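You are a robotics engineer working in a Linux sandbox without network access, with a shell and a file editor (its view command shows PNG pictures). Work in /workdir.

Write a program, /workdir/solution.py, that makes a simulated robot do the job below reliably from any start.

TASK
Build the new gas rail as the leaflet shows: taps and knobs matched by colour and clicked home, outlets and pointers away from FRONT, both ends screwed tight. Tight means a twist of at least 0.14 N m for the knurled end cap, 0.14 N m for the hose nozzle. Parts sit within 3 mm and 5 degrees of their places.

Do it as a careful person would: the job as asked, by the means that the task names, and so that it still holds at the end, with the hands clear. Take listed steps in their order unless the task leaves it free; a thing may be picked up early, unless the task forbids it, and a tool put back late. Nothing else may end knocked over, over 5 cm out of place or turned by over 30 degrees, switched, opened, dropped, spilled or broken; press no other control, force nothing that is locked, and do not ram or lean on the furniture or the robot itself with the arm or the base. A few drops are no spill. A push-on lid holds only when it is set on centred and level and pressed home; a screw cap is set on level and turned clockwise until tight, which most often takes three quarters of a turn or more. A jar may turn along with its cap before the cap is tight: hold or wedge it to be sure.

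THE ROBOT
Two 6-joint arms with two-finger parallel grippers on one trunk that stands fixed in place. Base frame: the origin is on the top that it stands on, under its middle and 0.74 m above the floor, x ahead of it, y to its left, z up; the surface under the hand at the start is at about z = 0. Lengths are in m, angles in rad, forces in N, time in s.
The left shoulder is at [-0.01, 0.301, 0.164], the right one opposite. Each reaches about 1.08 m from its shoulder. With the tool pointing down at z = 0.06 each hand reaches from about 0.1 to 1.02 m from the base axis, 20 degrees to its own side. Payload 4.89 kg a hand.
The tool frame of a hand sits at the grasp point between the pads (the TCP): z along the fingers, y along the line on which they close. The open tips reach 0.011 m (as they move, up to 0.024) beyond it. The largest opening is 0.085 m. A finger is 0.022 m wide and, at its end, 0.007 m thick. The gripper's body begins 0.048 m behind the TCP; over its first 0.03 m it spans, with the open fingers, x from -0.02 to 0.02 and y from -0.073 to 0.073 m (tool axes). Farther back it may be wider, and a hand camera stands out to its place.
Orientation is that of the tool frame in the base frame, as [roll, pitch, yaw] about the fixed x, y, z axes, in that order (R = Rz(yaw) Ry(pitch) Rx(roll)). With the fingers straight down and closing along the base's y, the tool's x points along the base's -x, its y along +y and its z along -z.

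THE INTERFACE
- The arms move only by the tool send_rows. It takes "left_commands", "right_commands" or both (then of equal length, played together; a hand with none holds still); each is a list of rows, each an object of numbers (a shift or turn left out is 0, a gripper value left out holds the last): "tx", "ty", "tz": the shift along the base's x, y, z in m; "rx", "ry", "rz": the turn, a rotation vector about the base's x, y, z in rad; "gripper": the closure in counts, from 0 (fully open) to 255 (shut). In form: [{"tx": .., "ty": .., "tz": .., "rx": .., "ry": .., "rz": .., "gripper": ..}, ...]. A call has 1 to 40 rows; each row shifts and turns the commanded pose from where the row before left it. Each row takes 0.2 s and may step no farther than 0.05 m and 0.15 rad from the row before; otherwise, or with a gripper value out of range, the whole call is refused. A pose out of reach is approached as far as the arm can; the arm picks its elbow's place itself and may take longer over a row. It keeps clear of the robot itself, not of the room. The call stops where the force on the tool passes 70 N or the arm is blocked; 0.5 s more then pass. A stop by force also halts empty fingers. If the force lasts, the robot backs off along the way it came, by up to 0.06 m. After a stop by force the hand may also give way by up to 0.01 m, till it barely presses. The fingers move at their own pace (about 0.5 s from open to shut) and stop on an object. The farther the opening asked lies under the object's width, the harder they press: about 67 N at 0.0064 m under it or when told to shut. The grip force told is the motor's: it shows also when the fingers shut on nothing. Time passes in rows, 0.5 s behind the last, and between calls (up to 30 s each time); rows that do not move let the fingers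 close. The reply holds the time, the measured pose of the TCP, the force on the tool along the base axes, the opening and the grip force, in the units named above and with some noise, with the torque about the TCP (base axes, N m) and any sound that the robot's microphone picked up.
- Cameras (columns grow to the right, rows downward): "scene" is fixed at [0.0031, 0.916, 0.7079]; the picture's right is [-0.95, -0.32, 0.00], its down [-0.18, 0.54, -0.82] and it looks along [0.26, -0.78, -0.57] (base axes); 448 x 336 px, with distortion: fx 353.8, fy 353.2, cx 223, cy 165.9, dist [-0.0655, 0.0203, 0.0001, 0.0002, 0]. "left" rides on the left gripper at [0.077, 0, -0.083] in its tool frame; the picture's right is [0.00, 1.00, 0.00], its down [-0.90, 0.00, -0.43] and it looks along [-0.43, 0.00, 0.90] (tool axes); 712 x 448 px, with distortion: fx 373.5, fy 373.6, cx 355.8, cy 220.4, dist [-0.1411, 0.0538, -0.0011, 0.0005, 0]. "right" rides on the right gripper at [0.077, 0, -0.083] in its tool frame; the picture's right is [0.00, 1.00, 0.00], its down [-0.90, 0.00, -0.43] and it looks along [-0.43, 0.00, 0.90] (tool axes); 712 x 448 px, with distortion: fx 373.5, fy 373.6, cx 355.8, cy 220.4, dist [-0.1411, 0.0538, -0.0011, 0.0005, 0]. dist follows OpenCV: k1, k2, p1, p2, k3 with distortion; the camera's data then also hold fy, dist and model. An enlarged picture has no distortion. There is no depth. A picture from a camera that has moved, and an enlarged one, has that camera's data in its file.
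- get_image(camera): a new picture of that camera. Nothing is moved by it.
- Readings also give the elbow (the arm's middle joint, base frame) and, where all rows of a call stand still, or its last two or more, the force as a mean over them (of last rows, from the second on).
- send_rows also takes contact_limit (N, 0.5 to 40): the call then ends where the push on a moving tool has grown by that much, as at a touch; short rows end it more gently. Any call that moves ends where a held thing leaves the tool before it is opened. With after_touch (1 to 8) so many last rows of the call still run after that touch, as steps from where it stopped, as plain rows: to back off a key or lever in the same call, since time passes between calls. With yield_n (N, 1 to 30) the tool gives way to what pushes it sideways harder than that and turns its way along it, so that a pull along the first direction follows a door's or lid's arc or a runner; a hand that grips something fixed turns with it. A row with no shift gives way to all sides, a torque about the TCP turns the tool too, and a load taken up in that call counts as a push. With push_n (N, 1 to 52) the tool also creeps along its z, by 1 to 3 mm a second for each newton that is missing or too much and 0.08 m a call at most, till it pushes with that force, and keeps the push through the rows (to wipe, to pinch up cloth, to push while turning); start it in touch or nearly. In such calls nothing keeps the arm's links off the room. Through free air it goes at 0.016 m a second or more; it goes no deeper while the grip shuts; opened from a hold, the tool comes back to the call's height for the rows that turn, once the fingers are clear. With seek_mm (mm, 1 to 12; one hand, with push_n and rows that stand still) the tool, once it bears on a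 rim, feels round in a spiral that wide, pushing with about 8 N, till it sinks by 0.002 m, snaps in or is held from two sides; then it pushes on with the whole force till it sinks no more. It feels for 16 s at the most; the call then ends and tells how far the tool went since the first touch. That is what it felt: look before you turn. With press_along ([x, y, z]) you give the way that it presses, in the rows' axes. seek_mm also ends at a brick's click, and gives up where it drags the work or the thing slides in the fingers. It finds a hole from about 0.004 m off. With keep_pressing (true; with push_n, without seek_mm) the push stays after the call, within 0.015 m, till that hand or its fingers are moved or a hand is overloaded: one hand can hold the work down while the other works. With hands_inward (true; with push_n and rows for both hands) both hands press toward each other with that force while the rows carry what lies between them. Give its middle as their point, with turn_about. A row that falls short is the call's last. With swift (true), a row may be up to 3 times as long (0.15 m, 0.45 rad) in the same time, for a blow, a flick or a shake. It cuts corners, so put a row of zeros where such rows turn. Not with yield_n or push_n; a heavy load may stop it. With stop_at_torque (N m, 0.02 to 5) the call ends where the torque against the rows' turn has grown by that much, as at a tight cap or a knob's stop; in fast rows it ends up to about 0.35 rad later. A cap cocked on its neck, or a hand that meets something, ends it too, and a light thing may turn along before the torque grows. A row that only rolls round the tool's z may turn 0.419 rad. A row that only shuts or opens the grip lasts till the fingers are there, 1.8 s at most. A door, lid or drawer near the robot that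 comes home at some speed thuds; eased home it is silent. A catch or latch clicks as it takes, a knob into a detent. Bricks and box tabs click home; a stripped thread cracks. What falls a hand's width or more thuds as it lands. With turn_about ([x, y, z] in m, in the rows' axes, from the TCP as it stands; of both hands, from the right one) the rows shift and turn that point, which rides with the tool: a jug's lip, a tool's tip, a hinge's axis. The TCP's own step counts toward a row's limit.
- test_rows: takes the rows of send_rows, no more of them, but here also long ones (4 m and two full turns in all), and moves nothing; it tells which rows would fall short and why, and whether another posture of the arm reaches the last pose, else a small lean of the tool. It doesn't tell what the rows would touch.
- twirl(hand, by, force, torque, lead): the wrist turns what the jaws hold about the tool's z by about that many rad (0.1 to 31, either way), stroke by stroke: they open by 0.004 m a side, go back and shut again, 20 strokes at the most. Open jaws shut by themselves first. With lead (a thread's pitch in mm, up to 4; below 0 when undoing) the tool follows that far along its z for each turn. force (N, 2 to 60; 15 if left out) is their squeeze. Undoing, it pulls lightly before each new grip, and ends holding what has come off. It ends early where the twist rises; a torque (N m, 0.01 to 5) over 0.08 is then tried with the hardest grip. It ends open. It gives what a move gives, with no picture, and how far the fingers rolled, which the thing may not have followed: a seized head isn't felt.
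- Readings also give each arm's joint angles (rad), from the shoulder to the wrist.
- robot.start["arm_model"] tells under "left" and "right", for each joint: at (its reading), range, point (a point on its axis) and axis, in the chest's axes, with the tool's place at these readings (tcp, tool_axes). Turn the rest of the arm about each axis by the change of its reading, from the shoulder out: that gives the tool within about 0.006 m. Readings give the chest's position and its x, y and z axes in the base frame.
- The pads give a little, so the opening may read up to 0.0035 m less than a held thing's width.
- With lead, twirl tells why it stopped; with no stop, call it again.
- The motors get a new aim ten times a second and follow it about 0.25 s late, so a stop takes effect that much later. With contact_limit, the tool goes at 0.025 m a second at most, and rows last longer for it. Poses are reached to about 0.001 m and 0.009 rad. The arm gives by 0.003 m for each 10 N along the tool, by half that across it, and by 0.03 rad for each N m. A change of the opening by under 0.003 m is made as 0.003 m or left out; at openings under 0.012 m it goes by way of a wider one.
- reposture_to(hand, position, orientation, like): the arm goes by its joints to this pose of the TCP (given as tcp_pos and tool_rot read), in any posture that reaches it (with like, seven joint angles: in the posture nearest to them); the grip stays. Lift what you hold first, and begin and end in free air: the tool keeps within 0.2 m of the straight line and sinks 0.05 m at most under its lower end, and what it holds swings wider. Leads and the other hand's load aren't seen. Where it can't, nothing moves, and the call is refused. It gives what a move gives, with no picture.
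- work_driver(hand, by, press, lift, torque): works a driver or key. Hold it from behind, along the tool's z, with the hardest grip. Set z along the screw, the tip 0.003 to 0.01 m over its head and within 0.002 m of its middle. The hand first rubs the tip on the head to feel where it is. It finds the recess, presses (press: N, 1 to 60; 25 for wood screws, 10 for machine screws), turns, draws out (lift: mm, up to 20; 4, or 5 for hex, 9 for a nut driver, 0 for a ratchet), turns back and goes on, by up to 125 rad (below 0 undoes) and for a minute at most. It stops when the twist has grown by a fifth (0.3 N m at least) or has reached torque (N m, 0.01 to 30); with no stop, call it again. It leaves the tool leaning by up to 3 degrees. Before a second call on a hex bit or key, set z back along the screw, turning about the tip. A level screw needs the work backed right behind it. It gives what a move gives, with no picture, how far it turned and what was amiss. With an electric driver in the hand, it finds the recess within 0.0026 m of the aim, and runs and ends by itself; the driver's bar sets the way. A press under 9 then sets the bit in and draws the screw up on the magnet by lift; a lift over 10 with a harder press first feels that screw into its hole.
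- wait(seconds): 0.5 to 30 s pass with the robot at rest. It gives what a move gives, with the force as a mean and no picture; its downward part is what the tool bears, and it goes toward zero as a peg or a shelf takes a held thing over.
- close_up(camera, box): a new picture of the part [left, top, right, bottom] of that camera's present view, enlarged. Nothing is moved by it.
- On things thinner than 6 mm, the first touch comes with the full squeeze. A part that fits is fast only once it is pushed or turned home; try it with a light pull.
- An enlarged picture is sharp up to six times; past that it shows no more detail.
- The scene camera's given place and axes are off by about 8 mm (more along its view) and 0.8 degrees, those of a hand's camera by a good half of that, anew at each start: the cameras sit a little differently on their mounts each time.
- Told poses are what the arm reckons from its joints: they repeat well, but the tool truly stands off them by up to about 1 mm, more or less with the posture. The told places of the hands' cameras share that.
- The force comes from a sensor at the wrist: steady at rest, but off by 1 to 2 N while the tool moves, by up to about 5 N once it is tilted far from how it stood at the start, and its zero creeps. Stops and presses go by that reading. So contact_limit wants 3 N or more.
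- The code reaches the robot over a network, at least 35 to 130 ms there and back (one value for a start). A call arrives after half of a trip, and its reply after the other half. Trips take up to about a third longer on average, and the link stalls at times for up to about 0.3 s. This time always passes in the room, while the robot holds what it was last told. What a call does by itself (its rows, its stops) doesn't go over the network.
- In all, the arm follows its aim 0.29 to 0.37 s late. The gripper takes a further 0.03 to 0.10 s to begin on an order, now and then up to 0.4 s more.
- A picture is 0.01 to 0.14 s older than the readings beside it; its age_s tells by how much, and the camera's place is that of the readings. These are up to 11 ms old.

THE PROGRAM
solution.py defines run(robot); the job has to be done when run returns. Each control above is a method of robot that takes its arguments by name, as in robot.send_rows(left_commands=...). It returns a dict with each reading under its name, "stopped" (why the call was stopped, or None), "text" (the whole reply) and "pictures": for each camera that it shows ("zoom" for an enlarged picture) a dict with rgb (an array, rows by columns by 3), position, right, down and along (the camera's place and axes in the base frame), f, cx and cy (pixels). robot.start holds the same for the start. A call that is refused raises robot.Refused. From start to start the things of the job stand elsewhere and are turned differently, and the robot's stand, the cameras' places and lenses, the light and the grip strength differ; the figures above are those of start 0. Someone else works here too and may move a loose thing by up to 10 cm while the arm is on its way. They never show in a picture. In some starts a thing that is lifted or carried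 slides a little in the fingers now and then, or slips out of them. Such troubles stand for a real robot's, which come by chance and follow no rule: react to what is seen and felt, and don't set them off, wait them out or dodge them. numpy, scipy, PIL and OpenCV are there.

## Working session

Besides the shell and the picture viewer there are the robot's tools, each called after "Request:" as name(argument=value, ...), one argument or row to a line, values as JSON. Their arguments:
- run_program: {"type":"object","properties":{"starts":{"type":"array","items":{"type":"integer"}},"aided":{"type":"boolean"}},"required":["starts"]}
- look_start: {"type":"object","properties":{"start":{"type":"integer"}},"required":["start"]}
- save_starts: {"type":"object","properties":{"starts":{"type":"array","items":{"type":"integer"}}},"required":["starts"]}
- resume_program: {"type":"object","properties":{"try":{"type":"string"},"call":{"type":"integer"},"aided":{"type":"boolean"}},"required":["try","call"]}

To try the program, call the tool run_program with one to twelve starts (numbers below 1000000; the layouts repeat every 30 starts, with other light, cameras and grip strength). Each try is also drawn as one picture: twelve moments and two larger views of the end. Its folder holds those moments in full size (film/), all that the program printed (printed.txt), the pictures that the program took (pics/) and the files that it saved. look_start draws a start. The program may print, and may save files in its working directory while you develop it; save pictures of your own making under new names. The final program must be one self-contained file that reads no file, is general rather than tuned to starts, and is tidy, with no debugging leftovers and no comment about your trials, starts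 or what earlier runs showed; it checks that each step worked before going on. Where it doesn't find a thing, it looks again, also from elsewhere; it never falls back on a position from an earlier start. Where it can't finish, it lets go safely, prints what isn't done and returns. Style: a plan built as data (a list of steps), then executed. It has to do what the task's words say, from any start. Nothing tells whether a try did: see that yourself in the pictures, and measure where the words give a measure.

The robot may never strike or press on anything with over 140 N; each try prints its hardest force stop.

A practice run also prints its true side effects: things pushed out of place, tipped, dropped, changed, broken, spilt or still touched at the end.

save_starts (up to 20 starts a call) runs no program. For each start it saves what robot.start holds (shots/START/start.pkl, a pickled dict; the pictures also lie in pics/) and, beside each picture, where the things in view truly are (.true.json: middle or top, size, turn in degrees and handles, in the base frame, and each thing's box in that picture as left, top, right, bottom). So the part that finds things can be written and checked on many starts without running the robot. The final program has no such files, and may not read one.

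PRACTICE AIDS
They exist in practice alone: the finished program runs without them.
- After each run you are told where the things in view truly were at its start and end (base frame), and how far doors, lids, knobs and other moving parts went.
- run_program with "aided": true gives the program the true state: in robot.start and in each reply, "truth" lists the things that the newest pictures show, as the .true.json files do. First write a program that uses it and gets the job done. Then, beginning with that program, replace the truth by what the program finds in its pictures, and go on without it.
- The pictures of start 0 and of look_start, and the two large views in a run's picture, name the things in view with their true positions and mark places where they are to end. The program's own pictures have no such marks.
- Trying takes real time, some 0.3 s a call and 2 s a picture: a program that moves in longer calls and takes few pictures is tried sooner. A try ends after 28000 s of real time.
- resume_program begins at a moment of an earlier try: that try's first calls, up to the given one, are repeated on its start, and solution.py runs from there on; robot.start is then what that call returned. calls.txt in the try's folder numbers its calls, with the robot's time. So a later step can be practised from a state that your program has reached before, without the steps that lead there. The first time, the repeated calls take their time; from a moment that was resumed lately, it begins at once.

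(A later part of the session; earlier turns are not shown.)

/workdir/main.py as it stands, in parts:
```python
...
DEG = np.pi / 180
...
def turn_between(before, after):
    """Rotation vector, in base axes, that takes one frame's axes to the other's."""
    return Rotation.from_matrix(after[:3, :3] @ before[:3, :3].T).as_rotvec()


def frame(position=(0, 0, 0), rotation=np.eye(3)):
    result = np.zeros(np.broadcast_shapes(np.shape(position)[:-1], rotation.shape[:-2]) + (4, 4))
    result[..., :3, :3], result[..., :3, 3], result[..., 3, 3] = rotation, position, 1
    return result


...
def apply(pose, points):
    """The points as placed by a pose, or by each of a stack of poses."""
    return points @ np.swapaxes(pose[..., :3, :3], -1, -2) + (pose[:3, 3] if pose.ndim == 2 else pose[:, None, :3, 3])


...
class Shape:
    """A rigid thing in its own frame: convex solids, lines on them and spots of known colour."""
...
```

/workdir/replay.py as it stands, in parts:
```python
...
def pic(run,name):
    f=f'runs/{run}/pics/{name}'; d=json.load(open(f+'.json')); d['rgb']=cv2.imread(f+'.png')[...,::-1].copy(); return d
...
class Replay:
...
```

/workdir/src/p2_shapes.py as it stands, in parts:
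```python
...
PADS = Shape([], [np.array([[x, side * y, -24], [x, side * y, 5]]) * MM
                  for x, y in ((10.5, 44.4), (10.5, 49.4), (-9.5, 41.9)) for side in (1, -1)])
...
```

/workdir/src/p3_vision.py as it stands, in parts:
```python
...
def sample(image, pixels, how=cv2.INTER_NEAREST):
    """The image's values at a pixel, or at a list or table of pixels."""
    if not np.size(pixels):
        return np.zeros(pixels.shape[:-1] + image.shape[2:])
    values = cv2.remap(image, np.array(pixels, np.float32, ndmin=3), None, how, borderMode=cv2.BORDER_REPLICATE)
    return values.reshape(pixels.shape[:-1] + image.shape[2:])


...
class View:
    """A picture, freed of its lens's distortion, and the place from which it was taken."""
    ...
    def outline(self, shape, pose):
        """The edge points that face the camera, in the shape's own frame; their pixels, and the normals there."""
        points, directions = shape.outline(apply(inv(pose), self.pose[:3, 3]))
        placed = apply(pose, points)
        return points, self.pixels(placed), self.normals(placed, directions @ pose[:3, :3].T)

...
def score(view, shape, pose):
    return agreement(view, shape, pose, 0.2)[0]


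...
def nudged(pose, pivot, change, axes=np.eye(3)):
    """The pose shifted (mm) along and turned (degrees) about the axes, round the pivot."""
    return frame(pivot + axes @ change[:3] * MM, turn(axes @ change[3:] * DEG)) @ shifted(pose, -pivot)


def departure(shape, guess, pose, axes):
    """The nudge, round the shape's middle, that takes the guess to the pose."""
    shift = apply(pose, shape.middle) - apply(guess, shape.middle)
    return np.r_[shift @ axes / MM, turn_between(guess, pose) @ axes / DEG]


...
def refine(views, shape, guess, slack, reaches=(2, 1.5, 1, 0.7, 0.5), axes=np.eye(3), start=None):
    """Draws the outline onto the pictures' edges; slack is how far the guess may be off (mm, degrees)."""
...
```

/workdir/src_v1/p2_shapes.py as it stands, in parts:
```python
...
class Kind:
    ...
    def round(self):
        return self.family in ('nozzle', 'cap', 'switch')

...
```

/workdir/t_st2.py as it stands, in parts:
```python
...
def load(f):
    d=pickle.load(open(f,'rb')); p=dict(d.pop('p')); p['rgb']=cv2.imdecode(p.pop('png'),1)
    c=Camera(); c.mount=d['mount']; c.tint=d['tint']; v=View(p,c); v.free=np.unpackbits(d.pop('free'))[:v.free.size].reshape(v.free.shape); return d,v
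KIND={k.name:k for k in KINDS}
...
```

```bash
cd /workdir; cat t_plan.py | head -50; cat t_st2.py | head -40; grep -n -v "^\s*$" runs/027_start21/log.txt | cut -c1-170 | head -120
```

```text
import os; os.environ['OMP_NUM_THREADS']='1'
from main import *
import pickle,time,sys,re
np.set_printoptions(precision=2,suppress=True,linewidth=170)
L={int(b.split()[0]):[(m[0].strip(),np.array(eval(m[1])),m[2],m[3]) for m in re.findall(r'([a-z \-]+) (\[[^\]]+\]) y(\S+) t(\w+)',b.split('\n')[1])] for b in open('layouts.txt').read().split('== ')[1:]}
class Fake:
    class Refused(Exception): pass
    def __init__(s,n): s.start=pickle.load(open(f'shots/{n}/start.pkl','rb'))
    def test_rows(s,**k): return {'text':'ok'}
def world(n):
    job=Job(Fake(n)); T=L[n]
    M=[t[1] for t in T if 'manifold' in t[0] or 'board' in t[0]]
    M=M[0] if M else [t[1] for t in T if 'large tap' in t[0]][0]-[-.09,.258,0]
    job.rail=job.board=frame([M[0],M[1],0]); job.arm=job.arms['left']; job.use=lambda a:setattr(job,'arm',a)
    for name,c,yaw,tilt in T:
        col=dict(small='blue',medium='green',large='white').get(name.split()[0])
        k=NOZZLE if 'nozzle' in name else CAP if 'cap' in name else SWITCH if 'switch' in name else TAPS[col] if name.endswith(' tap') else KNOBS[col] if 'knob' in name else None
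        if k is None: continue
        yaw=float(yaw)*DEG; t=float(tilt)*DEG
        if k.round: R=turn(Z*(yaw+YAW0 if k is not SWITCH or t>1.4 else np.pi))@turn(Y*t)
        else: R=turn(Z*(yaw+np.pi/2))
        mid=dict(nozzle=[0,0,24.5],cap=[0,0,11],switch=[0,0,5.5],tap=[8,0,18.5],knob=[0,0,13.5])[k.family]
        job.loose.append(Thing(k,frame(c-R@np.array(mid)*MM,R)))
    return job,M
YAW0=0
if __name__=='__main__':
  YAW0=float(sys.argv[1])*DEG
  for n in map(int,sys.argv[2:]):
    job,M=world(n); out=[]; t0=time.time()
    for st in PLAN[3:]:
        seat=st.subject; th=[t for t in job.loose if t.kind is seat.kind]
        if not th: continue
        th=th[0]
        try:
            g=job.choose(th,seat,job.arms.values()); dest='' if g.stopover is None else 'UP' if len(g.stopover)==24 else 'TILT' if len(g.stopover)>100 else 'LIE'
            lean=angle(g.tool[:3,2],-Z)/DEG; sl=slant(g.load.pose)/DEG
            if lean>1 or g.cost>1.3 or dest or g.opening-g.width<.01: out.append(f"{seat.kind.family}:{g.arm.side[0]} c{g.cost:.1f} l{lean:.0f} s{sl:.0f}{'v' if g.load.pose[0,2]<-.25 else ''} g{(g.opening-g.width)*1e3:.0f} {dest}")
        except Setback as e: out.append('FAIL '+str(e))
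        job.loose.remove(th); job.filled.append(seat)
    print(n,round(time.time()-t0),' | '.join(out),flush=True)
from replay import *
import collections,sys
def load(f):
    d=pickle.load(open(f,'rb')); p=dict(d.pop('p')); p['rgb']=cv2.imdecode(p.pop('png'),1)
    c=Camera(); c.mount=d['mount']; c.tint=d['tint']; v=View(p,c); v.free=np.unpackbits(d.pop('free'))[:v.free.size].reshape(v.free.shape); return d,v
KIND={k.name:k for k in KINDS}
def truth_dist(d,t):
    T=[x for x in d['truth'] if 'centre' in x and t.kind.family in x['name']]
    return min([norm(x['centre']-t.middle) for x in T],default=1)
if __name__=='__main__':
    G=collections.defaultdict(list)
    for f in sorted(glob.glob('runs/019*/o*_study.pkl')+glob.glob('runs/02[013]*/o*_study.pkl')):
        d,v=load(f)
        if not d.get('truth') or 'kind' not in d: continue
        k=KIND[d['kind']]; t=Thing(k,d['pose'])
        G[d['pose'].tobytes()].append((k.family,truth_dist(d,t),float(score(v,k.shape,t.pose)),float(v.share_shown(k.shape,t.pose)),f))
    R=[(g[0][0],g[0][1],*[[x[i] for x in g] for i in (2,3,4)]) for g in G.values()]
    pickle.dump(R,open('studies.pkl','wb')); print(len(R))
1:   4.0 #2  . l 16 [-265.1  299.2  311. ] 0.00 0  -> [295.6 285.4 619.9] F [ 0.6 -0.6 -0.2] Tz 0.0 w 85.1 0 q 0.0  
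2:   8.9 #4  . l 21 [-438.9  -45.4    0.3] 1.90 0  -> [-143.   240.1  620.2] F [ 0.3 -0.5 -0.2] Tz -0.01 w 85.1 0 q 0.0  
3:  14.6 #6  . r 25 [  3.5 482.  281.8] 0.00 0  -> [ 295.1 -286.   620.7] F [ 0.4 -0.2 -0.2] Tz 0.0 w 85.1 0 q 0.0  
4:  19.5 #8  . r 21 [-438.1   45.7   -0.4] 1.90 0  -> [-142.5 -240.8  620.7] F [0.1 0.  0. ] Tz 0.0 w 85.1 0 q -0.0  
5:  19.5 #8  == set_up right
6:  24.4 #10   . r 21 [438.3 -45.2  -0.4] 1.90 0  -> [ 295.8 -285.6  620.8] F [ 0.2 -0.2  0. ] Tz 0.0 w 85.1 0 q 0.0  
7:  28.2 #12   . r 15 [ 167.8  316.  -257.4] 0.44 0  -> [463.4  30.3 362.8] F [ 0.1  0.  -0.2] Tz 0.02 w 85.1 0 q 0.49  
8:  28.2 #13   RAIL 0.22 [320.6 -68.8  -0. ] [-0.4  0.8 -0. ] -179.91 o001 0.2s
9:  28.2 #13   RAIL 0.75 [320.6 -68.7  -0. ] [-0.4  0.9 -0. ] 0.08  0.1s
10:  28.2 #13   RAIL 0.75 [320.6 -68.2   0. ] [-0.6 -0.6  0. ] 0.08  0.1s
11:  28.2 #13   RAIL 0.22 [320.6 -68.2   0. ] [-0.7 -0.6  0. ] -179.92 o002 0.1s
12:  33.8 #15   . r 21 [-142.9  -39.  -142.8] 1.29   -> [321.4  -9.  220.3] F [0.4 0.  0.1] Tz 0.01 w 85.1 0 q -0.5  
13:  37.4 #18   . r 14 [ -0.8 -59.7  -0.3] 1.22   -> [320.1 -68.6 219.9] F [-0.1  0.  -0.1] Tz -0.01 w 85.1 0 q 0.62  
14:  40.9 #21   . r 13 [  0.6 -60.1   0.1] 1.23   -> [ 320.4 -128.3  220.5] F [0.1 0.1 0.2] Tz -0.01 w 85.1 0 q 1.72  
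15:  40.9 #23   CAL 4 [323.5 -69.3   0. ] tilt0 z>-41 x>-0 0.13 [-3.  -1.4  3. ] [-0.5  0.1  0.3] 1.6s
16:  40.9 #23  == scan [  50. -220.]
17:  47.2 #25   . r 19 [  82.5 -161.9   92.1] 1.29 0  -> [ 403.  -290.3  312.1] F [ 0.   0.7 -0.7] Tz 0.05 w 85.1 0 q -0.01  
18:  47.2 #27   ID blue knob 0.77 [ 406.1 -385.2   20. ] tilt0 z>3 x>-8 4 o003 TRUE small contro [-2.1  0.2  5. ] y-98.0 t0 0.9s
19:  47.2 #28   ID ignition switch 0.76 [ 179.2 -319.4   17.6] tilt0 z>-81 x>-0 1 o004 TRUE ignition swi [-2.2 -0.6  0.4] y96.0 t0 1.4s
20:  47.2 #29   ID ignition switch 0.79 [ 231.3 -217.4   17.6] tilt0 z>90 x>-1 1 o005 TRUE ignition swi [-2.3 -0.6  0.4] y11.0 t0 1.3s
21:  47.2 #30   ID ignition switch 0.76 [418.3 -45.1  17.6] tilt0 z>91 x>1 1 o006 TRUE ignition swi [-3.3 -0.9  0.4] y-50.0 t0 1.1s
22:  47.2 #31   ID green knob 0.77 [ 314.  -389.9   20. ] tilt0 z>-75 x>-35 8 o007 TRUE medium contr [-2.  -0.1  5. ] y-125.0 t0 1.7s
23:  47.2 #32   ID white knob 0.77 [ 233.9 -389.7   20. ] tilt0 z>-144 x>9 4 o008 TRUE large contro [-1.9 -0.3  5. ] y-80.0 t0 1.0s
24:  47.2 #33   ID end cap 0.06 [ 301.7 -212.1   35.1] tilt0 z>64 x>-1 1 o009 JUNK 1.0s
25:  47.2 #34   ID end cap 0.04 [ 327.2 -225.    35.1] tilt0 z>150 x>0 1 o010 JUNK 1.1s
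26:  47.2 #35   ID end cap 0.07 [ 510.4 -422.8   11.1] tilt0 z>-83 x>1 4 o011 JUNK 1.0s
27:  47.2 #36   ID end cap 0.17 [ 514.  -316.5   13.2] tilt89 z>90 x>-88 1 o012 JUNK 0.8s
28:  47.2 #36  == scan [ -80. -200.]
29:  61.5 #38   . r 7 [-130.    20.4   -0.5] 0.01 0  -> [ 273.5 -270.3  311.7] F [ 0.2  0.3 -0.6] Tz 0.03 w 85.1 0 q 0.04  
30:  61.5 #40   ID end cap 0.15 [  65.9 -327.8   11.1] tilt0 z>-60 x>0 4 o013 JUNK 0.9s
31:  61.5 #41   ID end cap 0.05 [ 332.6 -211.5   37.1] tilt91 z>-92 x>-85 1 o014 JUNK 0.7s
32:  61.5 #42   ID end cap 0.07 [ 293.7 -227.5   38. ] tilt84 z>-2 x>178 4 o015 JUNK 1.8s
33:  61.5 #43   ID blue knob 0.05 [ 195.1 -486.7    8. ] tilt0 z>-63 x>-1 4 o016 JUNK 1.0s
34:  61.5 #44   ID end cap 0.15 [  31.8 -256.9   11.1] tilt0 z>-145 x>-0 4 o017 JUNK 1.2s
35:  61.5 #45   ID end cap 0.04 [ 298.6 -226.3   35.1] tilt0 z>-149 x>0 1 o018 JUNK 0.7s
36:  61.5 #45  == set_up left
37:  71.8 #47   . r 12 [ 22.3 -15.7 308.6] 0.44 0  -> [ 295.4 -285.9  620.3] F [ 0.2 -0.3 -0.3] Tz -0.01 w 85.1 0 q 0.01  
38:  76.8 #49   . r 21 [-438.4   45.6    0. ] 1.90 0  -> [-142.9 -240.   619.8] F [0.3 0.1 0.2] Tz 0.0 w 85.1 0 q -0.0  
39:  81.7 #51   . l 21 [438.6  45.9   0. ] 1.90 0  -> [295.2 286.8 619.6] F [ 0.  -0.4  0.3] Tz -0.02 w 85.1 0 q -0.0  
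40:  85.2 #53   . l 14 [ 167.9 -257.4 -256.8] 0.45 0  -> [463.7  28.5 363. ] F [-0.5  1.9  0.2] Tz 0.12 w 85.1 0 q 0.41  
41:  85.2 #54   RAIL 0.21 [317.3 -67.2   0. ] [1.1 0.3 0. ] -179.53 o019 0.2s
42:  85.2 #54   RAIL 0.70 [317.3 -67.2   0. ] [1.1 0.2 0. ] 0.47  0.1s
43:  85.2 #54   RAIL 0.21 [317.2 -67.1   0. ] [1.1 0.3 0. ] -179.60 o020 0.1s
44:  85.2 #54   RAIL 0.70 [317.2 -67.    0. ] [1.1 0.4 0. ] 0.39  0.1s
45:  90.3 #56   . l 18 [-146.9  -35.7 -143. ] 1.30   -> [316.5  -7.2 220.8] F [0.5 0.1 0.2] Tz -0.01 w 85.1 0 q 1.98  
46:  94.0 #59   . l 14 [  0.8 -60.   -0.8] 1.22   -> [316.8 -67.4 220. ] F [ 0.   0.4 -0.1] Tz 0.0 w 85.1 0 q 0.85  
47:  97.6 #62   . l 14 [  1.  -59.8   0. ] 1.22   -> [ 317.8 -127.1  219.9] F [0.3 0.8 0.1] Tz 0.0 w 85.1 0 q -0.31  
48:  97.6 #64   CAL 4 [322.5 -70.2   0. ] tilt0 z>38 x>-1 0.19 [-5.1 -1.6  9. ] [-0.7 -0.4  1.2] 1.6s
49:  97.6 #64  == scan [ 50. 100.]
50: 103.5 #66   . l 17 [ 84.5 156.1  93.4] 1.29 0  -> [402.9  28.9 313. ] F [-0.5  1.3  0. ] Tz 0.05 w 85.1 0 q 0.45  
51: 103.5 #68   ID white tap 0.64 [237. 182.  40.] tilt0 z>-16 x>89 4 o021 TRUE large gas ta [-5.  6.  7.] y0.0 t0 1.5s
52: 103.5 #69   ID hose nozzle 0.04 [437.8 224.1  25.6] tilt89 z>-34 x>164 4 o022 TRUE hose nozzle [ 4.2 -8.1  0.4] y-33.0 t90 2.3s
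53: 103.5 #70   ID green tap 0.65 [317.3 181.   40. ] tilt0 z>-6 x>89 4 o023 TRUE medium gas t [-5.3  7.   7. ] y0.0 t0 1.4s
54: 103.5 #71   ID end cap 0.02 [ 297.8 -208.    35.1] tilt0 z>-65 x>0 1 o024 JUNK 1.0s
55: 103.5 #72   ID blue tap 0.65 [397.8 180.   40. ] tilt0 z>-24 x>90 4 o025 TRUE small gas ta [-5.8  8.   7. ] y0.0 t0 1.6s
56: 103.5 #73   ID end cap 0.04 [397.3 158.2  39.1] tilt0 z>-79 x>-1 5 o026 JUNK 1.4s
57: 103.5 #74   ID none [350.  163.2  22. ] 5 o027 JUNK 1.1s
58: 103.5 #75   ID end cap 0.17 [511.1 -29.   11.1] tilt0 z>-67 x>1 1 o028 JUNK 0.5s
59: 103.5 #75  == scan [ 50. 370.]
60: 117.8 #77   . l 10 [  4.2 270.    1. ] 0.00 0  -> [407.  298.8 314. ] F [-0.2  1.1 -0.1] Tz 0.07 w 85.1 0 q -0.03  
61: 117.8 #79   ID end cap 0.06 [298.3  91.4  35.1] tilt0 z>-150 x>-0 1 o029 JUNK 0.5s
62: 117.8 #80   ID hose nozzle 0.57 [432.6 220.8  25.6] tilt89 z>-34 x>136 4 o030 TRUE hose nozzle [ 9.4 -4.8  0.4] y-33.0 t90 2.7s
63: 117.8 #81   ID end cap 0.52 [223.5 313.6  23.1] tilt0 z>4 x>2 1 o031 TRUE knurled end  [-2.5 -1.6 -0.1] y-107.0 t0 0.4s
64: 117.8 #82   ID white tap 0.05 [230.4 204.8  40. ] tilt0 z>-26 x>-72 4 o032 TRUE large gas ta [  1.6 -16.8   7. ] y0.0 t0 1.1s
65: 117.8 #83   ID white tap 0.10 [303.8 204.6  40. ] tilt0 z>155 x>-75 4 o033 TRUE medium gas t [  8.2 -16.6   7. ] y0.0 t0 2.4s
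66: 117.8 #84   ID white tap 0.12 [393.7 201.2  40. ] tilt0 z>-31 x>-90 4 o034 TRUE small gas ta [ -1.7 -13.2   7. ] y0.0 t0 2.4s
67: 117.8 #85   ID end cap 0.14 [263.5 408.5  11.1] tilt0 z>90 x>1 1 o035 JUNK 0.8s
68: 117.8 #86   ID ignition switch 0.19 [378.7 406.7  15.1] tilt92 z>-152 x>-151 1 o036 JUNK 1.1s
69: 117.8 #87   ID end cap 0.10 [193.  342.6  13.8] tilt95 z>-91 x>-92 1 o037 JUNK 0.9s
70: 117.8 #88   ID end cap 0.14 [514.5 351.9  11.1] tilt0 z>115 x>1 1 o038 JUNK 0.3s
71: 117.8 #88  == put_on hose nozzle
72: 117.8 #89   GRIP hose nozzle left cost 4.3 lean 20 slant 69 open 27 tool [462.1 201.2  43.3] hold [27.2  0.  28.7] [-0.94, -0.0, -0.35] stopover 288 3.8s
73: 137.7 #91   . l 9 [  55.1  -97.6 -180.7] 0.59 176  -> [461.6 201.  132.9] F [0.  1.6 0.1] Tz 0.07 w 25.9 0 q -0.3  
74: 137.7 #92   ID hose nozzle 0.59 [430.2 222.8  25.7] tilt89 z>-34 x>147 1 o039 TRUE hose nozzle [11.8 -6.8  0.3] y-33.0 t90 1.5s
75: 137.7 #93   GRIP hose nozzle left cost 4.6 lean 20 slant 69 open 27 tool [459.6 203.1  43.7] hold [27.1  0.  29. ] [-0.93, -0.0, -0.36] stopover 288 1.5s
76: 142.5 #95   . l 5 [ -2.    2.1 -54.2] 0.01 176  -> [459.9 203.2  79.1] F [0.  1.2 0. ] Tz 0.07 w 25.9 0 q -0.31  
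77: 144.7 #96   . l 8 [  0.    0.  -35.4] 0.00  cont=6 -> [460.  203.2  43.6] F [0.3 1.4 0.2] Tz 0.07 w 25.9 0 q -0.31  
78: 145.8 #97   . l 1 [0. 0. 0.] 0.00 255  -> [460.  203.2  43.7] F [0.3 1.2 0.2] Tz 0.06 w 11.5 48 q -0.31  
79: 145.8 #97   == set_down 
80: 147.4 #99    . l 4 [  0.    0.  116.3] 0.00   -> [459.8 203.3 160.6] F [ 0.   1.3 -1.6] Tz 0.06 w 11.5 48 q -0.31  
81: 153.6 #100    . l 28 [-235.5 -273.6  -64.2] 1.71   -> [224.9 -70.2  95.6] F [ 0.7 -0.9 -0.3] Tz 0.13 w 11.5 48 q 2.21  
82: 153.6 #101    FIT check_load hose nozzle 0.39 d [ 1.6 -0.4  1.2] [-0.  -0.6  0. ] o040 0.8s
83: 155.6 #102    . l 2 [-0.4  0.4 -8.1] 0.01   -> [224.8 -70.1  87.9] F [ 0.8 -1.1 -0.3] Tz 0.17 w 11.5 48 q 2.21  
84: 156.6 #103    . l 2 [-0.3  0.3 -5.4] 0.01   -> [223.7 -69.7  82.5] F [ 1.  -1.2 -0.5] Tz 0.19 w 11.5 48 q 2.21  
85: 157.7 #104    . l 2 [ 0.8 -0.1 -0. ] 0.01   -> [224.6 -69.9  82. ] F [ 0.8 -1.1 -0.4] Tz 0.17 w 11.5 47 q 2.21  
86: 160.4 #105    . l 10 [  0.    0.  -18.5] 0.00  cont=6 -> [225.  -70.2  66.8] F [ 0.4 -0.9  0.9] Tz 0.14 w 11.5 48 q 2.21  the force on the tool changed by as much as 
87: 161.3 #106    . l 1 [-0.1  0.   0.1] 0.00   -> [225.  -70.2  66.8] F [ 0.3 -1.   0.8] Tz 0.13 w 11.5 47 q 2.21  
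88: 162.1 #107    . l 1 [-0.1  0.   0.1] 0.00   -> [225.  -70.2  66.8] F [ 0.3 -1.   0.7] Tz 0.13 w 11.5 48 q 2.21  
89: 163.0 #108    . l 1 [-0.1  0.   0. ] 0.00   -> [225.  -70.2  66.8] F [ 0.7 -0.9  0.5] Tz 0.14 w 11.5 48 q 2.21  
90: 164.0 #109    . l 1 [0. 0. 0.] 0.00 185  -> [225.  -70.1  66.7] F [ 0.6 -1.   0.5] Tz 0.15 w 23.2 0 q 2.21  
91: 164.0 #110   GRIP hose nozzle left cost 0.4 lean 20 slant 1 open 43 tool [230.4 -62.5  39.6] hold [ 0.   0.  15.3] [0.01, 0.0, -1.0] stopover False 0.5s
92: 165.9 #112   . l 3 [ 0.   0.  73.3] 0.00   -> [224.8 -69.9 140. ] F [ 0.8 -1.  -0.4] Tz 0.14 w 23.2 0 q 2.21  
93: 169.2 #113   . l 13 [  5.6   7.4 -10.4] 1.23 126  -> [230.2 -62.6 129.7] F [-0.8  1.   0.6] Tz 0.06 w 43.2 0 q 1.27  
94: 169.2 #114   ID hose nozzle 0.57 [222.1 -68.5  22.7] tilt0 z>165 x>-0 1 o041 TRUE hose nozzle [-1.1  1.5 13.3] y-134.0 t0 0.7s
95: 169.2 #115   GRIP hose nozzle left cost 0.3 lean 0 slant 0 open 43 tool [222.1 -68.5  38. ] hold [ 0.   0.  15.3] [0.0, 0.0, -1.0] stopover False 0.3s
96: 172.5 #117   . l 7 [ -8.1  -5.9 -56.7] 0.41 126  -> [221.6 -68.4  73.4] F [0.1 0.  0.4] Tz 0.0 w 43.2 0 q 1.26  
97: 174.7 #118   . l 8 [  0.    0.  -35.4] 0.00  cont=6 -> [221.9 -68.4  37.9] F [-0.2  0.1  0.3] Tz 0.0 w 43.2 0 q 1.25  
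98: 176.3 #119   . l 1 [0. 0. 0.] 0.00 255  -> [221.9 -68.3  38.1] F [-0.4  0.7  0.8] Tz 0.01 w 26.4 48 q 1.25  
99: 176.3 #119   == insert hose nozzle
100: 177.5 #121    . l 2 [ 0.   0.  41.9] 0.00   -> [221.8 -68.1  80.2] F [-0.2  0.3 -1.2] Tz 0.0 w 26.4 48 q 1.25  
101: 179.9 #122    . l 9 [  98.  -142.1   55.9] 0.28   -> [ 320.  -209.5  136. ] F [-0.2  0.3 -0.9] Tz -0.01 w 26.4 48 q 0.96  
102: 179.9 #123    RAIL 0.64 [323.7 -70.4  -0. ] [ 1.2 -0.2 -0. ] -0.94  0.1s
103: 179.9 #124    FIT check_load hose nozzle 0.18 d [ 0.6 -0.5  1.3] [-0.   0.2  0. ] o042 1.0s
104: 179.9 #124  !! Setback: the hose nozzle is not seen in the fingers
105: 179.9 #124  == recover
106: 183.8 #126   . l 9 [-97.9 141.  -78. ] 0.28   -> [222.4 -69.   57.9] F [-0.2 -0.1 -0.1] Tz 0.01 w 26.4 48 q 1.25  
107: 186.7 #127   . l 12 [  0.   0. -23.] 0.00  cont=6 -> [222.7 -69.5  39.1] F [0.  0.1 0.7] Tz -0.01 w 26.4 48 q 1.25  the force on the tool changed by as much as was a
108: 187.6 #128   . l 1 [0.  0.  0.2] 0.00   -> [222.7 -69.5  39.1] F [0.1 0.  0.5] Tz -0.01 w 26.4 48 q 1.25  
109: 188.6 #129   . l 1 [0. 0. 0.] 0.00 140  -> [222.7 -69.5  39.1] F [-0.3 -0.2  0.5] Tz -0.01 w 38.4 0 q 1.25  
110: 188.6 #129   == scan [-49.1  -2.8]
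111: 189.8 #131    . l 2 [ 0.   0.  20.9] 0.00   -> [222.5 -69.3  60.1] F [-0.1  0.3 -0.6] Tz 0.0 w 38.4 0 q 1.25  
112: 193.0 #132    . l 13 [ 78.8  -2.7 251.7] 0.52 0  -> [300.6 -71.9 312.1] F [-0.2  1.3 -0.3] Tz 0.08 w 85.1 0 q 0.68  
113: 193.0 #134    ID hose nozzle 0.62 [224.5 -70.2  22.7] tilt0 z>-41 x>-1 4 o043 TRUE hose nozzle [-2.5  0.2 13.3] y-137.0 t0 1.1s
114: 193.0 #135    ID end cap 0.06 [ 295.  -208.3   37. ] tilt90 z>-95 x>39 1 o044 JUNK 0.9s
115: 193.0 #136    ID end cap 0.17 [514.3 -37.8  11.1] tilt0 z>56 x>1 1 o045 JUNK 0.9s
116: 193.0 #137    ID end cap 0.17 [ 512.7 -123.4   11.1] tilt0 z>-63 x>-0 1 o046 JUNK 0.9s
117: 193.0 #138    ID none [215.9 152.3  22. ] 5 o047 JUNK 1.1s
118: 193.0 #139    ID end cap 0.03 [382.6  93.2  25. ] tilt90 z>-102 x>70 1 o048 JUNK 0.7s
119: 193.0 #140    ID end cap 0.07 [ 501.2 -223.    11.1] tilt0 z>-122 x>0 1 o049 JUNK 0.6s
120: 193.0 #140  == put_on hose nozzle
```

```bash
cd /workdir; cat dev.py | head -150
```

```text
"""Development wrapper: logs to log.txt and saves overlays; main.py stays clean."""
import os; os.environ['OMP_NUM_THREADS']='1'; os.environ['OPENBLAS_NUM_THREADS']='1'
import sys,time,functools,traceback,importlib.util,pickle
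import numpy as np, cv2
cv2.setNumThreads(1)
spec=importlib.util.spec_from_file_location('main','/workdir/main.py'); m=importlib.util.module_from_spec(spec); sys.modules['main']=m; spec.loader.exec_module(m)
np.set_printoptions(precision=1,suppress=True,linewidth=200)
S=dict(t=0,n=0,job=None,k=0,truth=None,depth=0,bad=0,calls=0)
MAXBAD,MAXT,MAXCPU=14,2600,900
class Abort(BaseException): pass
LOG=open('log.txt','w')
def log(*a): print(f"{S['t']:6.1f} #{S['calls']}",' '*S['depth'],*a,file=LOG,flush=True)
def P(p): return f"{p[:3,3]*1e3} tilt{m.angle(p[:3,2],m.Z)/m.DEG:.0f} z>{np.arctan2(p[1,2],p[0,2])/m.DEG:.0f} x>{np.arctan2(p[1,0],p[0,0])/m.DEG:.0f}"
_vi=m.View.__init__
def vi(v,p,c): _vi(v,p,c); v.picture=p
m.View.__init__=vi
def draw(v,shape,pose,name,**extra):
    im=np.ascontiguousarray(v.rgb[...,::-1]).copy()
    if shape is not None:
        px=v.outline(shape,pose)[1]
        for u in px[m.sample(v.free,px)>0]: cv2.circle(im,tuple((u*16).round().astype(int)),14,(255,0,255),-1,cv2.LINE_AA,4)
    S['k']+=1; f=f"o{S['k']:03d}_{name.replace(' ','_')}"; cv2.imwrite(f+'.jpg',im,[1,80])
    p=dict(v.picture); p['png']=cv2.imencode('.png',p.pop('rgb'))[1]
    j=S['job']; a=j.arm
    pickle.dump(dict(p=p,mount=v.camera.mount,tint=v.camera.tint,free=np.packbits(v.free),pose=pose,rail=j.rail,board=j.board,tool=a.pose,opening=a.opening,truth=S['truth'],**extra),open(f+'.pkl','wb'))
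    return f[:4]
class Proxy:
    def __init__(s,r): s._r=r; s.start=r.start; s.Refused=r.Refused
    def __getattr__(s,name):
        def f(**k):
            if S['t']>MAXT or S['bad']>MAXBAD or time.process_time()>MAXCPU: raise Abort()
            r=getattr(s._r,name)(**k); S['t']=r.get('time',S['t']); S['calls']+=1
            if name=='send_rows':
                h='left' if 'left_commands' in k else 'right'; rows=k[h+'_commands']
                d=np.array([[x.get(c,0) for c in('tx','ty','tz','rx','ry','rz')] for x in rows]).sum(0)
                log('.',h[0],len(rows),d[:3]*1e3,f'{np.linalg.norm(d[3:]):.2f}',rows[0].get('gripper',''),' '.join(f'{a[:4]}={b}' for a,b in k.items() if 'comm' not in a and 'along' not in a),'->',np.array(r[h+'_tcp_pos'])*1e3,'F',np.array(r[h+'_ft_force']),'Tz',r[h+'_ft_torque'][2],'w',round(r[h+'_gripper_width']*1e3,1),round(r[h+'_finger_force']),'q',round(r[h+'_joint angles'][-1],2),r.get('heard') or '',(r['stopped'] or '').split('hand): ')[-1].split('; the commanded')[0][:110])
            elif name=='test_rows':
                if 'short' in r['text']: log('oracle',r['text'][:200])
            if r.get('truth'): S['truth']=r['truth']['things'] if isinstance(r['truth'],dict) else r['truth']
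            return r
        return f
def wrap(owner,name,after=None,before=None):
    fn=getattr(owner,name)
    @functools.wraps(fn)
    def g(*a,**k):
        if before: log(*before(*a,**k))
        S['depth']+=1; t0=time.process_time()
        try: r=fn(*a,**k)
        finally: S['depth']-=1
        if after: log(*after(r,*a,**k),f'{time.process_time()-t0:.1f}s')
        return r
    setattr(owner,name,g)
_ji=m.Job.__init__
def ji(j,r): _ji(j,r); S['job']=j
m.Job.__init__=ji
def tr(p):
    if not S['truth']: return ''
    t=min((t for t in S['truth'] if 'centre' in t),key=lambda t:np.linalg.norm(t['centre']-p)); return f"TRUE {t['name'][:12]} {(t['centre']-p)*1e3} y{t.get('yaw')} t{t.get('tilt')}" if np.linalg.norm(t['centre']-p)<.03 else 'JUNK'
def ident(t,v,ways,point,_):
    kinds=sorted({k.name for k,_ in ways})
    if sys._getframe(2).f_code.co_name!='identify': return ('id',t and f'{t.score:.2f}')
    f=draw(v,t and t.kind.shape,t and t.pose,'id',kinds=kinds,point=point,kind=t and t.kind.name,score=t and t.score)
    return ('ID',t.kind.name,f'{t.score:.2f}',t.middle*1e3,P(t.pose).split('] ')[1],len(kinds),f,tr(t.middle)) if t else ('ID none',point*1e3,len(kinds),f,tr(point))
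wrap(m,'recognise',ident)
wrap(m,'triangulate',lambda t,vs,kind,point,_:('STUDY',kind.name,f'{t.score:.2f}',t.middle*1e3,P(t.pose).split('] ')[1],*[draw(v,kind.shape,t.pose,'study',kind=kind.name,point=point,score=t.score) for v in vs],tr(t.middle)))
_pol=m.polish
def pol(vs,shape,guesses,*a,**k):
    r=_pol(vs,shape,guesses,*a,**k)
    who=sys._getframe(1).f_code.co_name
    if who in('examine','look_again'):
        g=guesses[0]; kind=[x.name for x in m.KINDS if x.shape is shape][0]
        log('FIT',who,kind,f'{r[0]:.2f}','d',(m.apply(r[1],shape.middle)-m.apply(g,shape.middle))*1e3,m.turn_between(g,r[1])/m.DEG,draw(vs[0],shape,r[1],who,guess=g,kind=kind,score=r[0]))
    return r
m.polish=pol
def held(r,v,shape,g,ax):
    kind=[x.name for x in m.KINDS if x.shape is shape][0]; d=m.departure(shape,g,r[1],ax)
    return 'FIT','check_load',kind,f'{r[0]:.2f}','d',d[:3],d[3:],draw(v,shape,r[1],'check_load',guess=g,kind=kind,score=r[0])
wrap(m,'fit_held',held)
wrap(m,'fit_rail',lambda r,v,sh,g,*a:('RAIL',f'{r[0]:.2f}',r[1][:3,3]*1e3,(r[1][:3,3]-g[:3,3])*1e3,f'{np.arctan2(r[1][1,0],r[1][0,0])/m.DEG:.2f}',draw(v,sh,r[1],'rail',guess=g) if r[0]<.55 else ''))
wrap(m,'calibrate',lambda r,v,g,*a:('CAL',len(v),P(r[0]),f'{r[1]:.2f}',v[0].camera.mount[:3,3]*1e3,m.turn_between(np.eye(4),v[0].camera.mount)/m.DEG))
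wrap(m.Job,'choose',lambda g,job,t,seat,_:('GRIP',t.kind.name,g.arm.side,f'cost {g.cost:.1f} lean {m.angle(g.tool[:3,2],-m.Z)/m.DEG:.0f} slant {m.slant(g.load.pose)/m.DEG:.0f} open {g.opening*1e3:.0f}','tool',g.tool[:3,3]*1e3,'hold',g.load.middle*1e3,g.load.pose[:3,2].round(2).tolist(),'stopover',g.stopover is not None and len(g.stopover)))
def nm(x): return x.kind.name if isinstance(x,m.Seat) else x if isinstance(x,str) else np.array(x)*1e3 if isinstance(x,(tuple,np.ndarray)) and np.size(x)<4 else x.name if isinstance(x,m.Kind) else ''
for n in('set_up','put_on','screw','click','inspect','recover','insert','set_down','scan','regrip','study'):
    wrap(m.Job,n,before=lambda job,*a,n=n:('==',n,*[nm(x) for x in a]))
for st in m.PLAN: st.actions=tuple(getattr(m.Job,a.__name__) for a in st.actions)
def _print(*a): S['bad']+=1; log('!!',*a); print(f"{S['t']:.0f}",*a)
m.print=_print
CFG=eval(open('/workdir/inject.txt').read())
_follow=m.Arm.follow
def follow(arm,*legs,opening=None):
    job=S['job']; rng=S.get('rng')
    if arm.load and len(legs)==2 and job.seat not in S.setdefault('tried',set()):
        S['tried'].add(job.seat)
        if S.setdefault('drops',0)<CFG.get('most',3) and rng.random()<CFG.get(arm.load.kind.family,0):
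            S['drops']+=1; k=int(len(legs[0])*rng.uniform(0,CFG.get('far',.8)))
            if k: _follow(arm,legs[0][:k])
            log('!! DROP',arm.load.kind.name,arm.pose[:3,3]*1e3)
            arm.robot.send_rows(**{arm.side+'_commands':[dict(gripper=max(0,round(255*(1-(arm.opening+.012)/m.OPEN))))]})
            arm.robot.wait(seconds=.5)
            arm.robot.send_rows(**{arm.side+'_commands':[dict(gripper=255)]})
            arm.send(m.STILL)
    _follow(arm,*legs,opening=opening)
m.Arm.follow=follow
_press=m.Arm.press
def press(arm):
    job=S['job']
    if job.seat not in S.setdefault('pressed',set()):
        S['pressed'].add(job.seat)
        if not arm.clicked and S['rng'].random()<CFG.get('press',0): log('!! NO PRESS'); return False
    return _press(arm)
m.Arm.press=press
def run(robot):
    S['rng']=np.random.default_rng(int(robot.start['pictures']['left']['rgb'].sum())%99991)
    try: m.run(Proxy(robot))
    except Abort: log('!! ABORT'); print('ABORT')
    except Exception: log('!!',traceback.format_exc()); raise
    finally: log('!! cpu',round(time.process_time()))
```

```bash
cd /workdir; grep -n "check_load\|!!" runs/027_start21/log.txt | cut -c1-150; cat > t_h.py <<'E'
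from t_st2 import *
f=sys.argv[1]
d,v=load(f); k=KIND[d['kind']]; g=d['guess']; ax=d['tool'][:3,:3]
shape=Shape(k.shape.solids,k.shape.lines)
print('as run',d['score'],departure(shape,g,d['pose'],ax))
ims=[]
def draw(pose,shape=shape):
    im=np.ascontiguousarray(v.rgb[...,::-1]).copy()
    px=v.outline(shape,pose)[1]
    for u in px[sample(v.free,px)>0]: cv2.circle(im,tuple((u*16).round().astype(int)),14,(255,0,255),-1,cv2.LINE_AA,4)
    return im
ims.append(draw(d['pose']))
best=[]
for y in (-3,-2,-1,0,1,2,3):
  for z in (-2,0,2,4):
    s=nudged(g,apply(g,shape.middle),np.array([0,y,z,0,0,0.]),ax)
    p=refine([v],shape,g,[3,3,3,2,3,2],axes=ax,start=s); best.append((score(v,shape,p),p))
s,p=max(best,key=itemgetter(0)); print('free',s,departure(shape,g,p,ax))
ims.append(draw(p))
cv2.imwrite('v/h.png',np.hstack(ims))
E
python t_h.py runs/027_start21/o042_check_load.pkl
```

```text
82: 153.6 #101    FIT check_load hose nozzle 0.39 d [ 1.6 -0.4  1.2] [-0.  -0.6  0. ] o040 0.8s
103: 179.9 #124    FIT check_load hose nozzle 0.18 d [ 0.6 -0.5  1.3] [-0.   0.2  0. ] o042 1.0s
104: 179.9 #124  !! Setback: the hose nozzle is not seen in the fingers
162: 296.4 #189    FIT check_load hose nozzle 0.19 d [ 1.  -0.5  1.9] [-0.  -1.6  0. ] o065 0.8s
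163: 296.4 #189  !! Setback: the hose nozzle is not seen in the fingers
252: 518.1 #290    FIT check_load hose nozzle 0.32 d [ 2.  -0.8  3.1] [-0.1 -1.1 -0. ] o100 0.8s
310: 623.3 #350    !! DROP end cap [302.3 177.9 122.2]
314: 627.3 #354  !! Setback: the end cap slipped out of the fingers
347: 703.4 #388  !! Setback: the right hand has no clear way
428: 972.9 #480    FIT check_load end cap 0.67 d [ 0.3 -0.8  1.5] [-0.  -1.6  0. ] o143 0.5s
447: 995.5 #499  !! Setback: there is no way to take the end cap
475:1096.3 #528  !! Setback: there is no way to take the end cap
625:1467.1 #661  !! ABORT
626:1467.1 #661  !! cpu 929
as run 0.18366655048571134 [ 0.64 -0.53  1.3  -0.02  0.23  0.  ]
free 0.6840133471867008 [ 2.75 -2.76 -1.86 -0.41 -0.44 -0.06]
```

View /workdir/v/h.png

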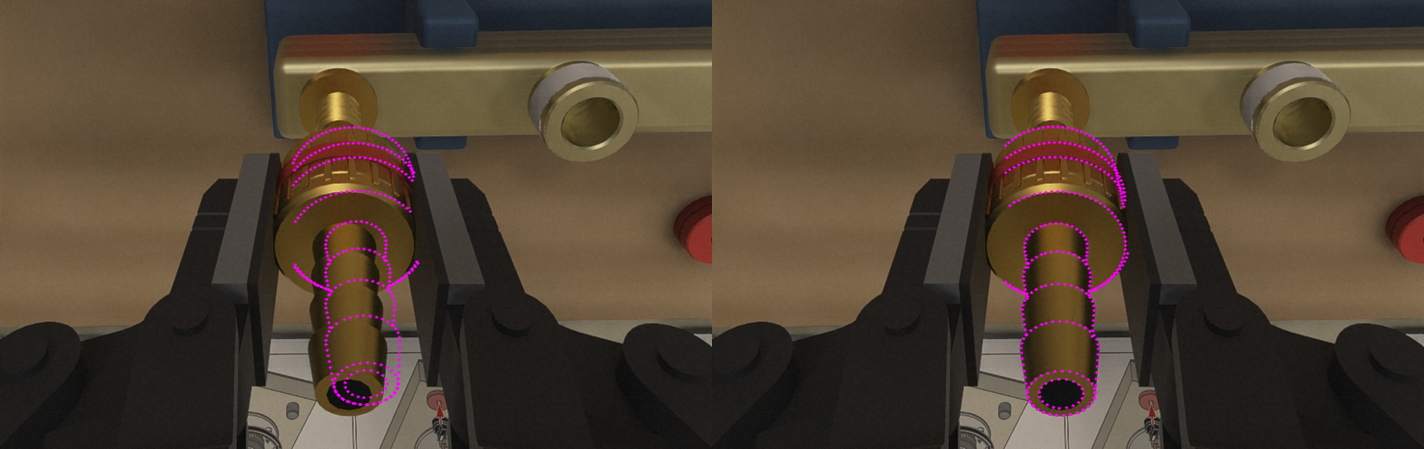

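```bash
cd /workdir; cat replay.py | head -60; ls runs/027_start21/pics | head -60 | tr '\n' ' '; sed -n 50,66p runs/027_start21/calls.txt | cut -c1-150; grep -h " CAL " runs/02[0-7]*/log.txt | awk '{$1="";$2="";print}' | cut -c40-110 | head -60
```

```text
"""Rebuilds calibration from the pictures of a self-contained run (dev only)."""
import os; os.environ['OMP_NUM_THREADS']='1'
from main import *
import json,glob,pickle
np.set_printoptions(precision=2,suppress=True,linewidth=170)
def pic(run,name):
    f=f'runs/{run}/pics/{name}'; d=json.load(open(f+'.json')); d['rgb']=cv2.imread(f+'.png')[...,::-1].copy(); return d
class Fake:
    class Refused(Exception): pass
    def __init__(s,n): s.start=pickle.load(open(f'shots/{n}/start.pkl','rb'))
    def test_rows(s,**k): return {'text':'ok'}
class Replay:
    def __init__(s,run,layout,side,names):
        s.run=run; s.job=job=Job(Fake(layout)); s.arm=arm=job.arms[side]; job.arm=arm
        s.plain=pic(run,names[0])
        views=[s.view(n) for n in names[:4]]
        rail=search_rail(views[0])[1]
        own=View(pic(run,names[4]),arm.camera)
        job.rail,mis=calibrate(views,rail,own,own.told@inv(arm.eye))
        view=views[0].hide([(RAIL,job.rail)])
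        _,g=slide(view,BOARD,job.rail,20,2.5); job.board=refine([view],BOARD,g,[9,9,.1,.1,.1,2],(5,4,3,2,2))
        balance_colours(view,job.board); print('cal',mis,job.rail[:3,3]*1e3,job.board[:3,3]*1e3,arm.camera.tint)
    def view(s,n,behind=(),opening=OPEN):
        v=View(pic(s.run,n),s.arm.camera)
        return v.hide([(hand_shape(opening),v.told@inv(s.arm.eye)),*behind])
000_left.json 000_left.png 000_right.json 000_right.png 000_scene.json 000_scene.png 016_right.json 016_right.png 020_right.json 020_right.png 023_right.json 023_right.png 027_right.json 027_right.png 028_right.json 028_right.png 032_right.json 032_right.png 033_zoom.json 033_zoom.png 034_zoom.json 034_zoom.png 035_zoom.json 035_zoom.png 036_zoom.json 036_zoom.png 037_zoom.json 037_zoom.png 039_zoom.json 039_zoom.png 040_zoom.json 040_zoom.png 041_zoom.json 041_zoom.png 042_zoom.json 042_zoom.png 044_zoom.json 044_zoom.png 047_right.json 047_right.png 048_zoom.json 048_zoom.png 049_zoom.json 049_zoom.png 051_zoom.json 051_zoom.png 052_zoom.json 052_zoom.png 053_zoom.json 053_zoom.png 054_zoom.json 054_zoom.png 066_left.json 066_left.png 070_left.json 070_left.png 073_left.json 073_left.png 077_left.json 077_left.png 50 76.8 s test_rows
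51 81.7 s send_rows
52 81.8 s test_rows
53 85.2 s send_rows
54 85.2 s get_image
55 86.1 s test_rows
56 90.3 s send_rows
57 90.4 s get_image
58 90.5 s test_rows
59 94.0 s send_rows
60 94.0 s get_image
61 94.1 s test_rows
62 97.6 s send_rows
63 97.6 s get_image
64 97.7 s get_image
65 99.5 s test_rows
66 103.5 s send_rows
-0 0.19 [-0.7 4.9 -3.9] [0.3 0.4 0.2] 1.2s
-0 0.09 [-2.6 -1.7 -4.5] [ 0.2 0.4 -0.3] 1.2s
0 0.13 [-2.8 -0.4 6.1] [0.2 0.1 0.4] 1.2s
>0 0.06 [ 2.8 0.3 -3.5] [ 0. -0.2 -0.4] 1.2s
-1 0.25 [-1.5 1.6 0.2] [-0.3 -0.4 0.4] 1.3s
>-0 0.37 [-1.5 3. -2.5] [ 0.5 -0. 0.3] 1.2s
0 0.14 [-0.4 3. -5.5] [-0.3 -0.3 0.3] 1.3s
>-0 0.07 [-1. 2.8 5.4] [-0.5 0.4 0.2] 1.3s
>0 0.12 [-6.9 1.2 1.3] [ 0.2 0.1 -0.3] 1.2s
0 0.12 [ 1.3 3.6 -3.8] [-0.1 -0.6 -0.1] 1.3s
0 0.10 [ 4.3 5.3 -2.5] [-0.1 0.3 0.1] 1.1s
 0.19 [-0.9 0.6 3.1] [-0. 0.1 -0.1] 1.1s
x>0 0.21 [0.3 0.5 5.2] [ 0.4 0. -0.4] 1.3s
0.18 [-2.5 -2.1 3.4] [0.1 0.1 0.3] 1.2s
x>0 0.07 [ 6. -2. 4.8] [ 0.2 0.2 -0.5] 1.0s
>0 0.16 [ 1.3 -0.3 -1.4] [-0. 0.1 -0.2] 1.3s
0 0.21 [ 0.5 -2.9 2.2] [-0.1 -0. -0.1] 1.2s
 0.16 [1.9 0.8 5.9] [ 0.1 -0.1 -0.6] 1.2s
0 0.12 [ 2.4 -0.8 0.4] [0.5 0. 0.1] 1.5s
 0.20 [-0.9 3.2 1.3] [-0.1 -0.1 -0.5] 1.2s
 0.07 [-0.3 -0.2 -7.7] [ 0. 0.7 -0.1] 1.3s
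>-0 0.12 [-4.2 -1.8 -7.5] [-0. -0.2 0.3] 1.2s
>-0 0.19 [-4.7 1. -7.3] [0. 0.1 0. ] 1.3s
>1 0.16 [ 1.1 -0.3 3.1] [ 0.7 0.5 -0.2] 1.2s
>-0 0.20 [ 1.8 0. -9.8] [ 0.1 -0.2 -0.1] 1.1s
-0 0.11 [ 1.5 2.8 -2.3] [ 0. 0. -0.2] 1.2s
>0 0.12 [ 0.1 0.3 -1.4] [0.2 0.5 0.1] 1.4s
 0.26 [-1.6 0.9 1.9] [-0.4 0.5 0.3] 1.4s
>-0 0.15 [-3.7 1.1 -1.1] [ 0.3 -0.5 0.7] 1.1s
>-0 0.30 [-2.8 4.4 4. ] [ 0.1 -0.1 -0.3] 1.2s
x>-0 0.10 [ 2. -1.1 -8.1] [0.4 0.2 0.1] 1.2s
 x>-0 0.30 [0.7 1.7 0.3] [ 0.5 0.1 -0.1] 1.3s
0 0.32 [-1.7 1. -8.4] [ 0.3 0.6 -0.2] 1.0s
x>-0 0.07 [-1.5 -5.2 -0.8] [-0.1 -0.4 0.5] 1.0s
 0.41 [ 0.1 6.4 -4.9] [-0. -0.3 0.1] 1.0s
>-0 0.28 [-2.1 4.6 -8.3] [ 0.1 -0.6 -0. ] 0.9s
1 0.10 [-1.4 -1.4 -2.4] [ 0.3 0.5 -0.5] 1.1s
0 0.14 [-2.6 -3.8 -2.3] [ 0.1 -0.3 0.4] 1.2s
0 0.11 [ 2.3 -0.8 -8.4] [ 0.5 0.2 -0.1] 1.0s
x>0 0.35 [-0.4 2.3 0.5] [ 0.6 0.4 -0.3] 1.1s
-0 0.14 [-2.5 0.5 1.2] [-0.3 0.6 0.5] 1.3s
x>-0 0.15 [-5.1 0.6 0.2] [ 0.2 -0.3 0.6] 1.1s
x>0 0.15 [-1.8 2.2 -2.8] [ 0.3 0.5 -0.1] 1.0s
-0 0.09 [-2.8 -5.8 -6. ] [-0.7 0.4 -0.2] 1.1s
-0 0.13 [-0.2 -0. 5.4] [ 0.2 0.4 -0.2] 1.3s
0 0.29 [ 1.1 4.3 -5.9] [0.4 0.3 0.5] 1.1s
x>0 0.15 [-3.2 2.5 -5.7] [0.3 0.4 0.1] 1.3s
>-0 0.10 [-2.3 -0.9 -9.2] [ 0.5 0.1 -0. ] 1.0s
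0 0.13 [ 6.2 -1.1 -3.7] [-0.1 -0.5 0.4] 1.8s
0 0.16 [ 7.4 1.4 -2.8] [ 0.1 -0.2 -0.2] 1.3s
>-0 0.18 [-1. 0.2 5.6] [0. 0.1 0.4] 1.2s
0 0.14 [-0.8 1.6 -2.2] [ 0.2 0. -0.1] 1.1s
>-0 0.12 [ 1.3 -2.1 -2.1] [ 0.6 -0.1 0.5] 1.5s
x>-0 0.07 [-0.9 -0.8 4.3] [ 0.1 -0.3 0.7] 1.1s
x>-0 0.21 [ 2.5 -1. -8.3] [ 0.4 0.1 -0. ] 1.2s
>-0 0.28 [-0. 1.8 0.2] [ 0.5 0.1 -0. ] 1.1s
x>0 0.21 [ 6. -1.9 4.8] [ 0.2 0.1 -0.3] 1.4s
0 0.16 [ 1.2 -0.5 -1.4] [-0.1 0.1 -0.2] 1.2s
-0 0.16 [-0.7 1.3 0. ] [ 0.2 -0.8 -0.1] 1.5s
x>-0 0.14 [ 1.6 0.7 -7.3] [-0.6 -0.4 0.2] 1.1s
```

```bash
cd /workdir; cat > t_c.py <<'E'
from replay import *
import sys
r=Replay('027_start21',21,'left',['066_left','070_left','073_left','077_left','078_left'])
arm=r.arm; print(arm.camera.mount[:3,3]*1e3,turn_between(np.eye(4),arm.camera.mount)/DEG)
own=View(pic(r.run,'078_left'),arm.camera); tool=own.told@inv(arm.eye)
im=cv2.resize(np.ascontiguousarray(own.rgb[...,::-1]),None,fx=3,fy=3,interpolation=cv2.INTER_CUBIC)
im=np.uint8(255*(im/255)**.6)
for mount,col in ((arm.camera.mount.copy(),(255,0,255)),(frame(),(0,255,0))):
    own.camera.mount=mount
    px=own.outline(PADS,tool)[1]
    for u in px: cv2.circle(im,tuple(((u*3+1)*16).round().astype(int)),14,col,-1,cv2.LINE_AA,4)
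    print(px.min(0),px.max(0))
cv2.imwrite('v/h.png',np.hstack([im[620:1200,300:800],im[620:1200,1350:1850]]))
E
python t_c.py
```

```text
cal 0.14064972286861693 [322.58 -69.01   0.  ] [321.79 -67.69  -0.2 ] [-0.03 -0.07  4.64]
[-3.79  1.77  9.99] [-0.01 -0.18 -0.01]
[134.82 290.71] [609.93 435.28]
[144.58 290.03] [561.34 417.94]
```

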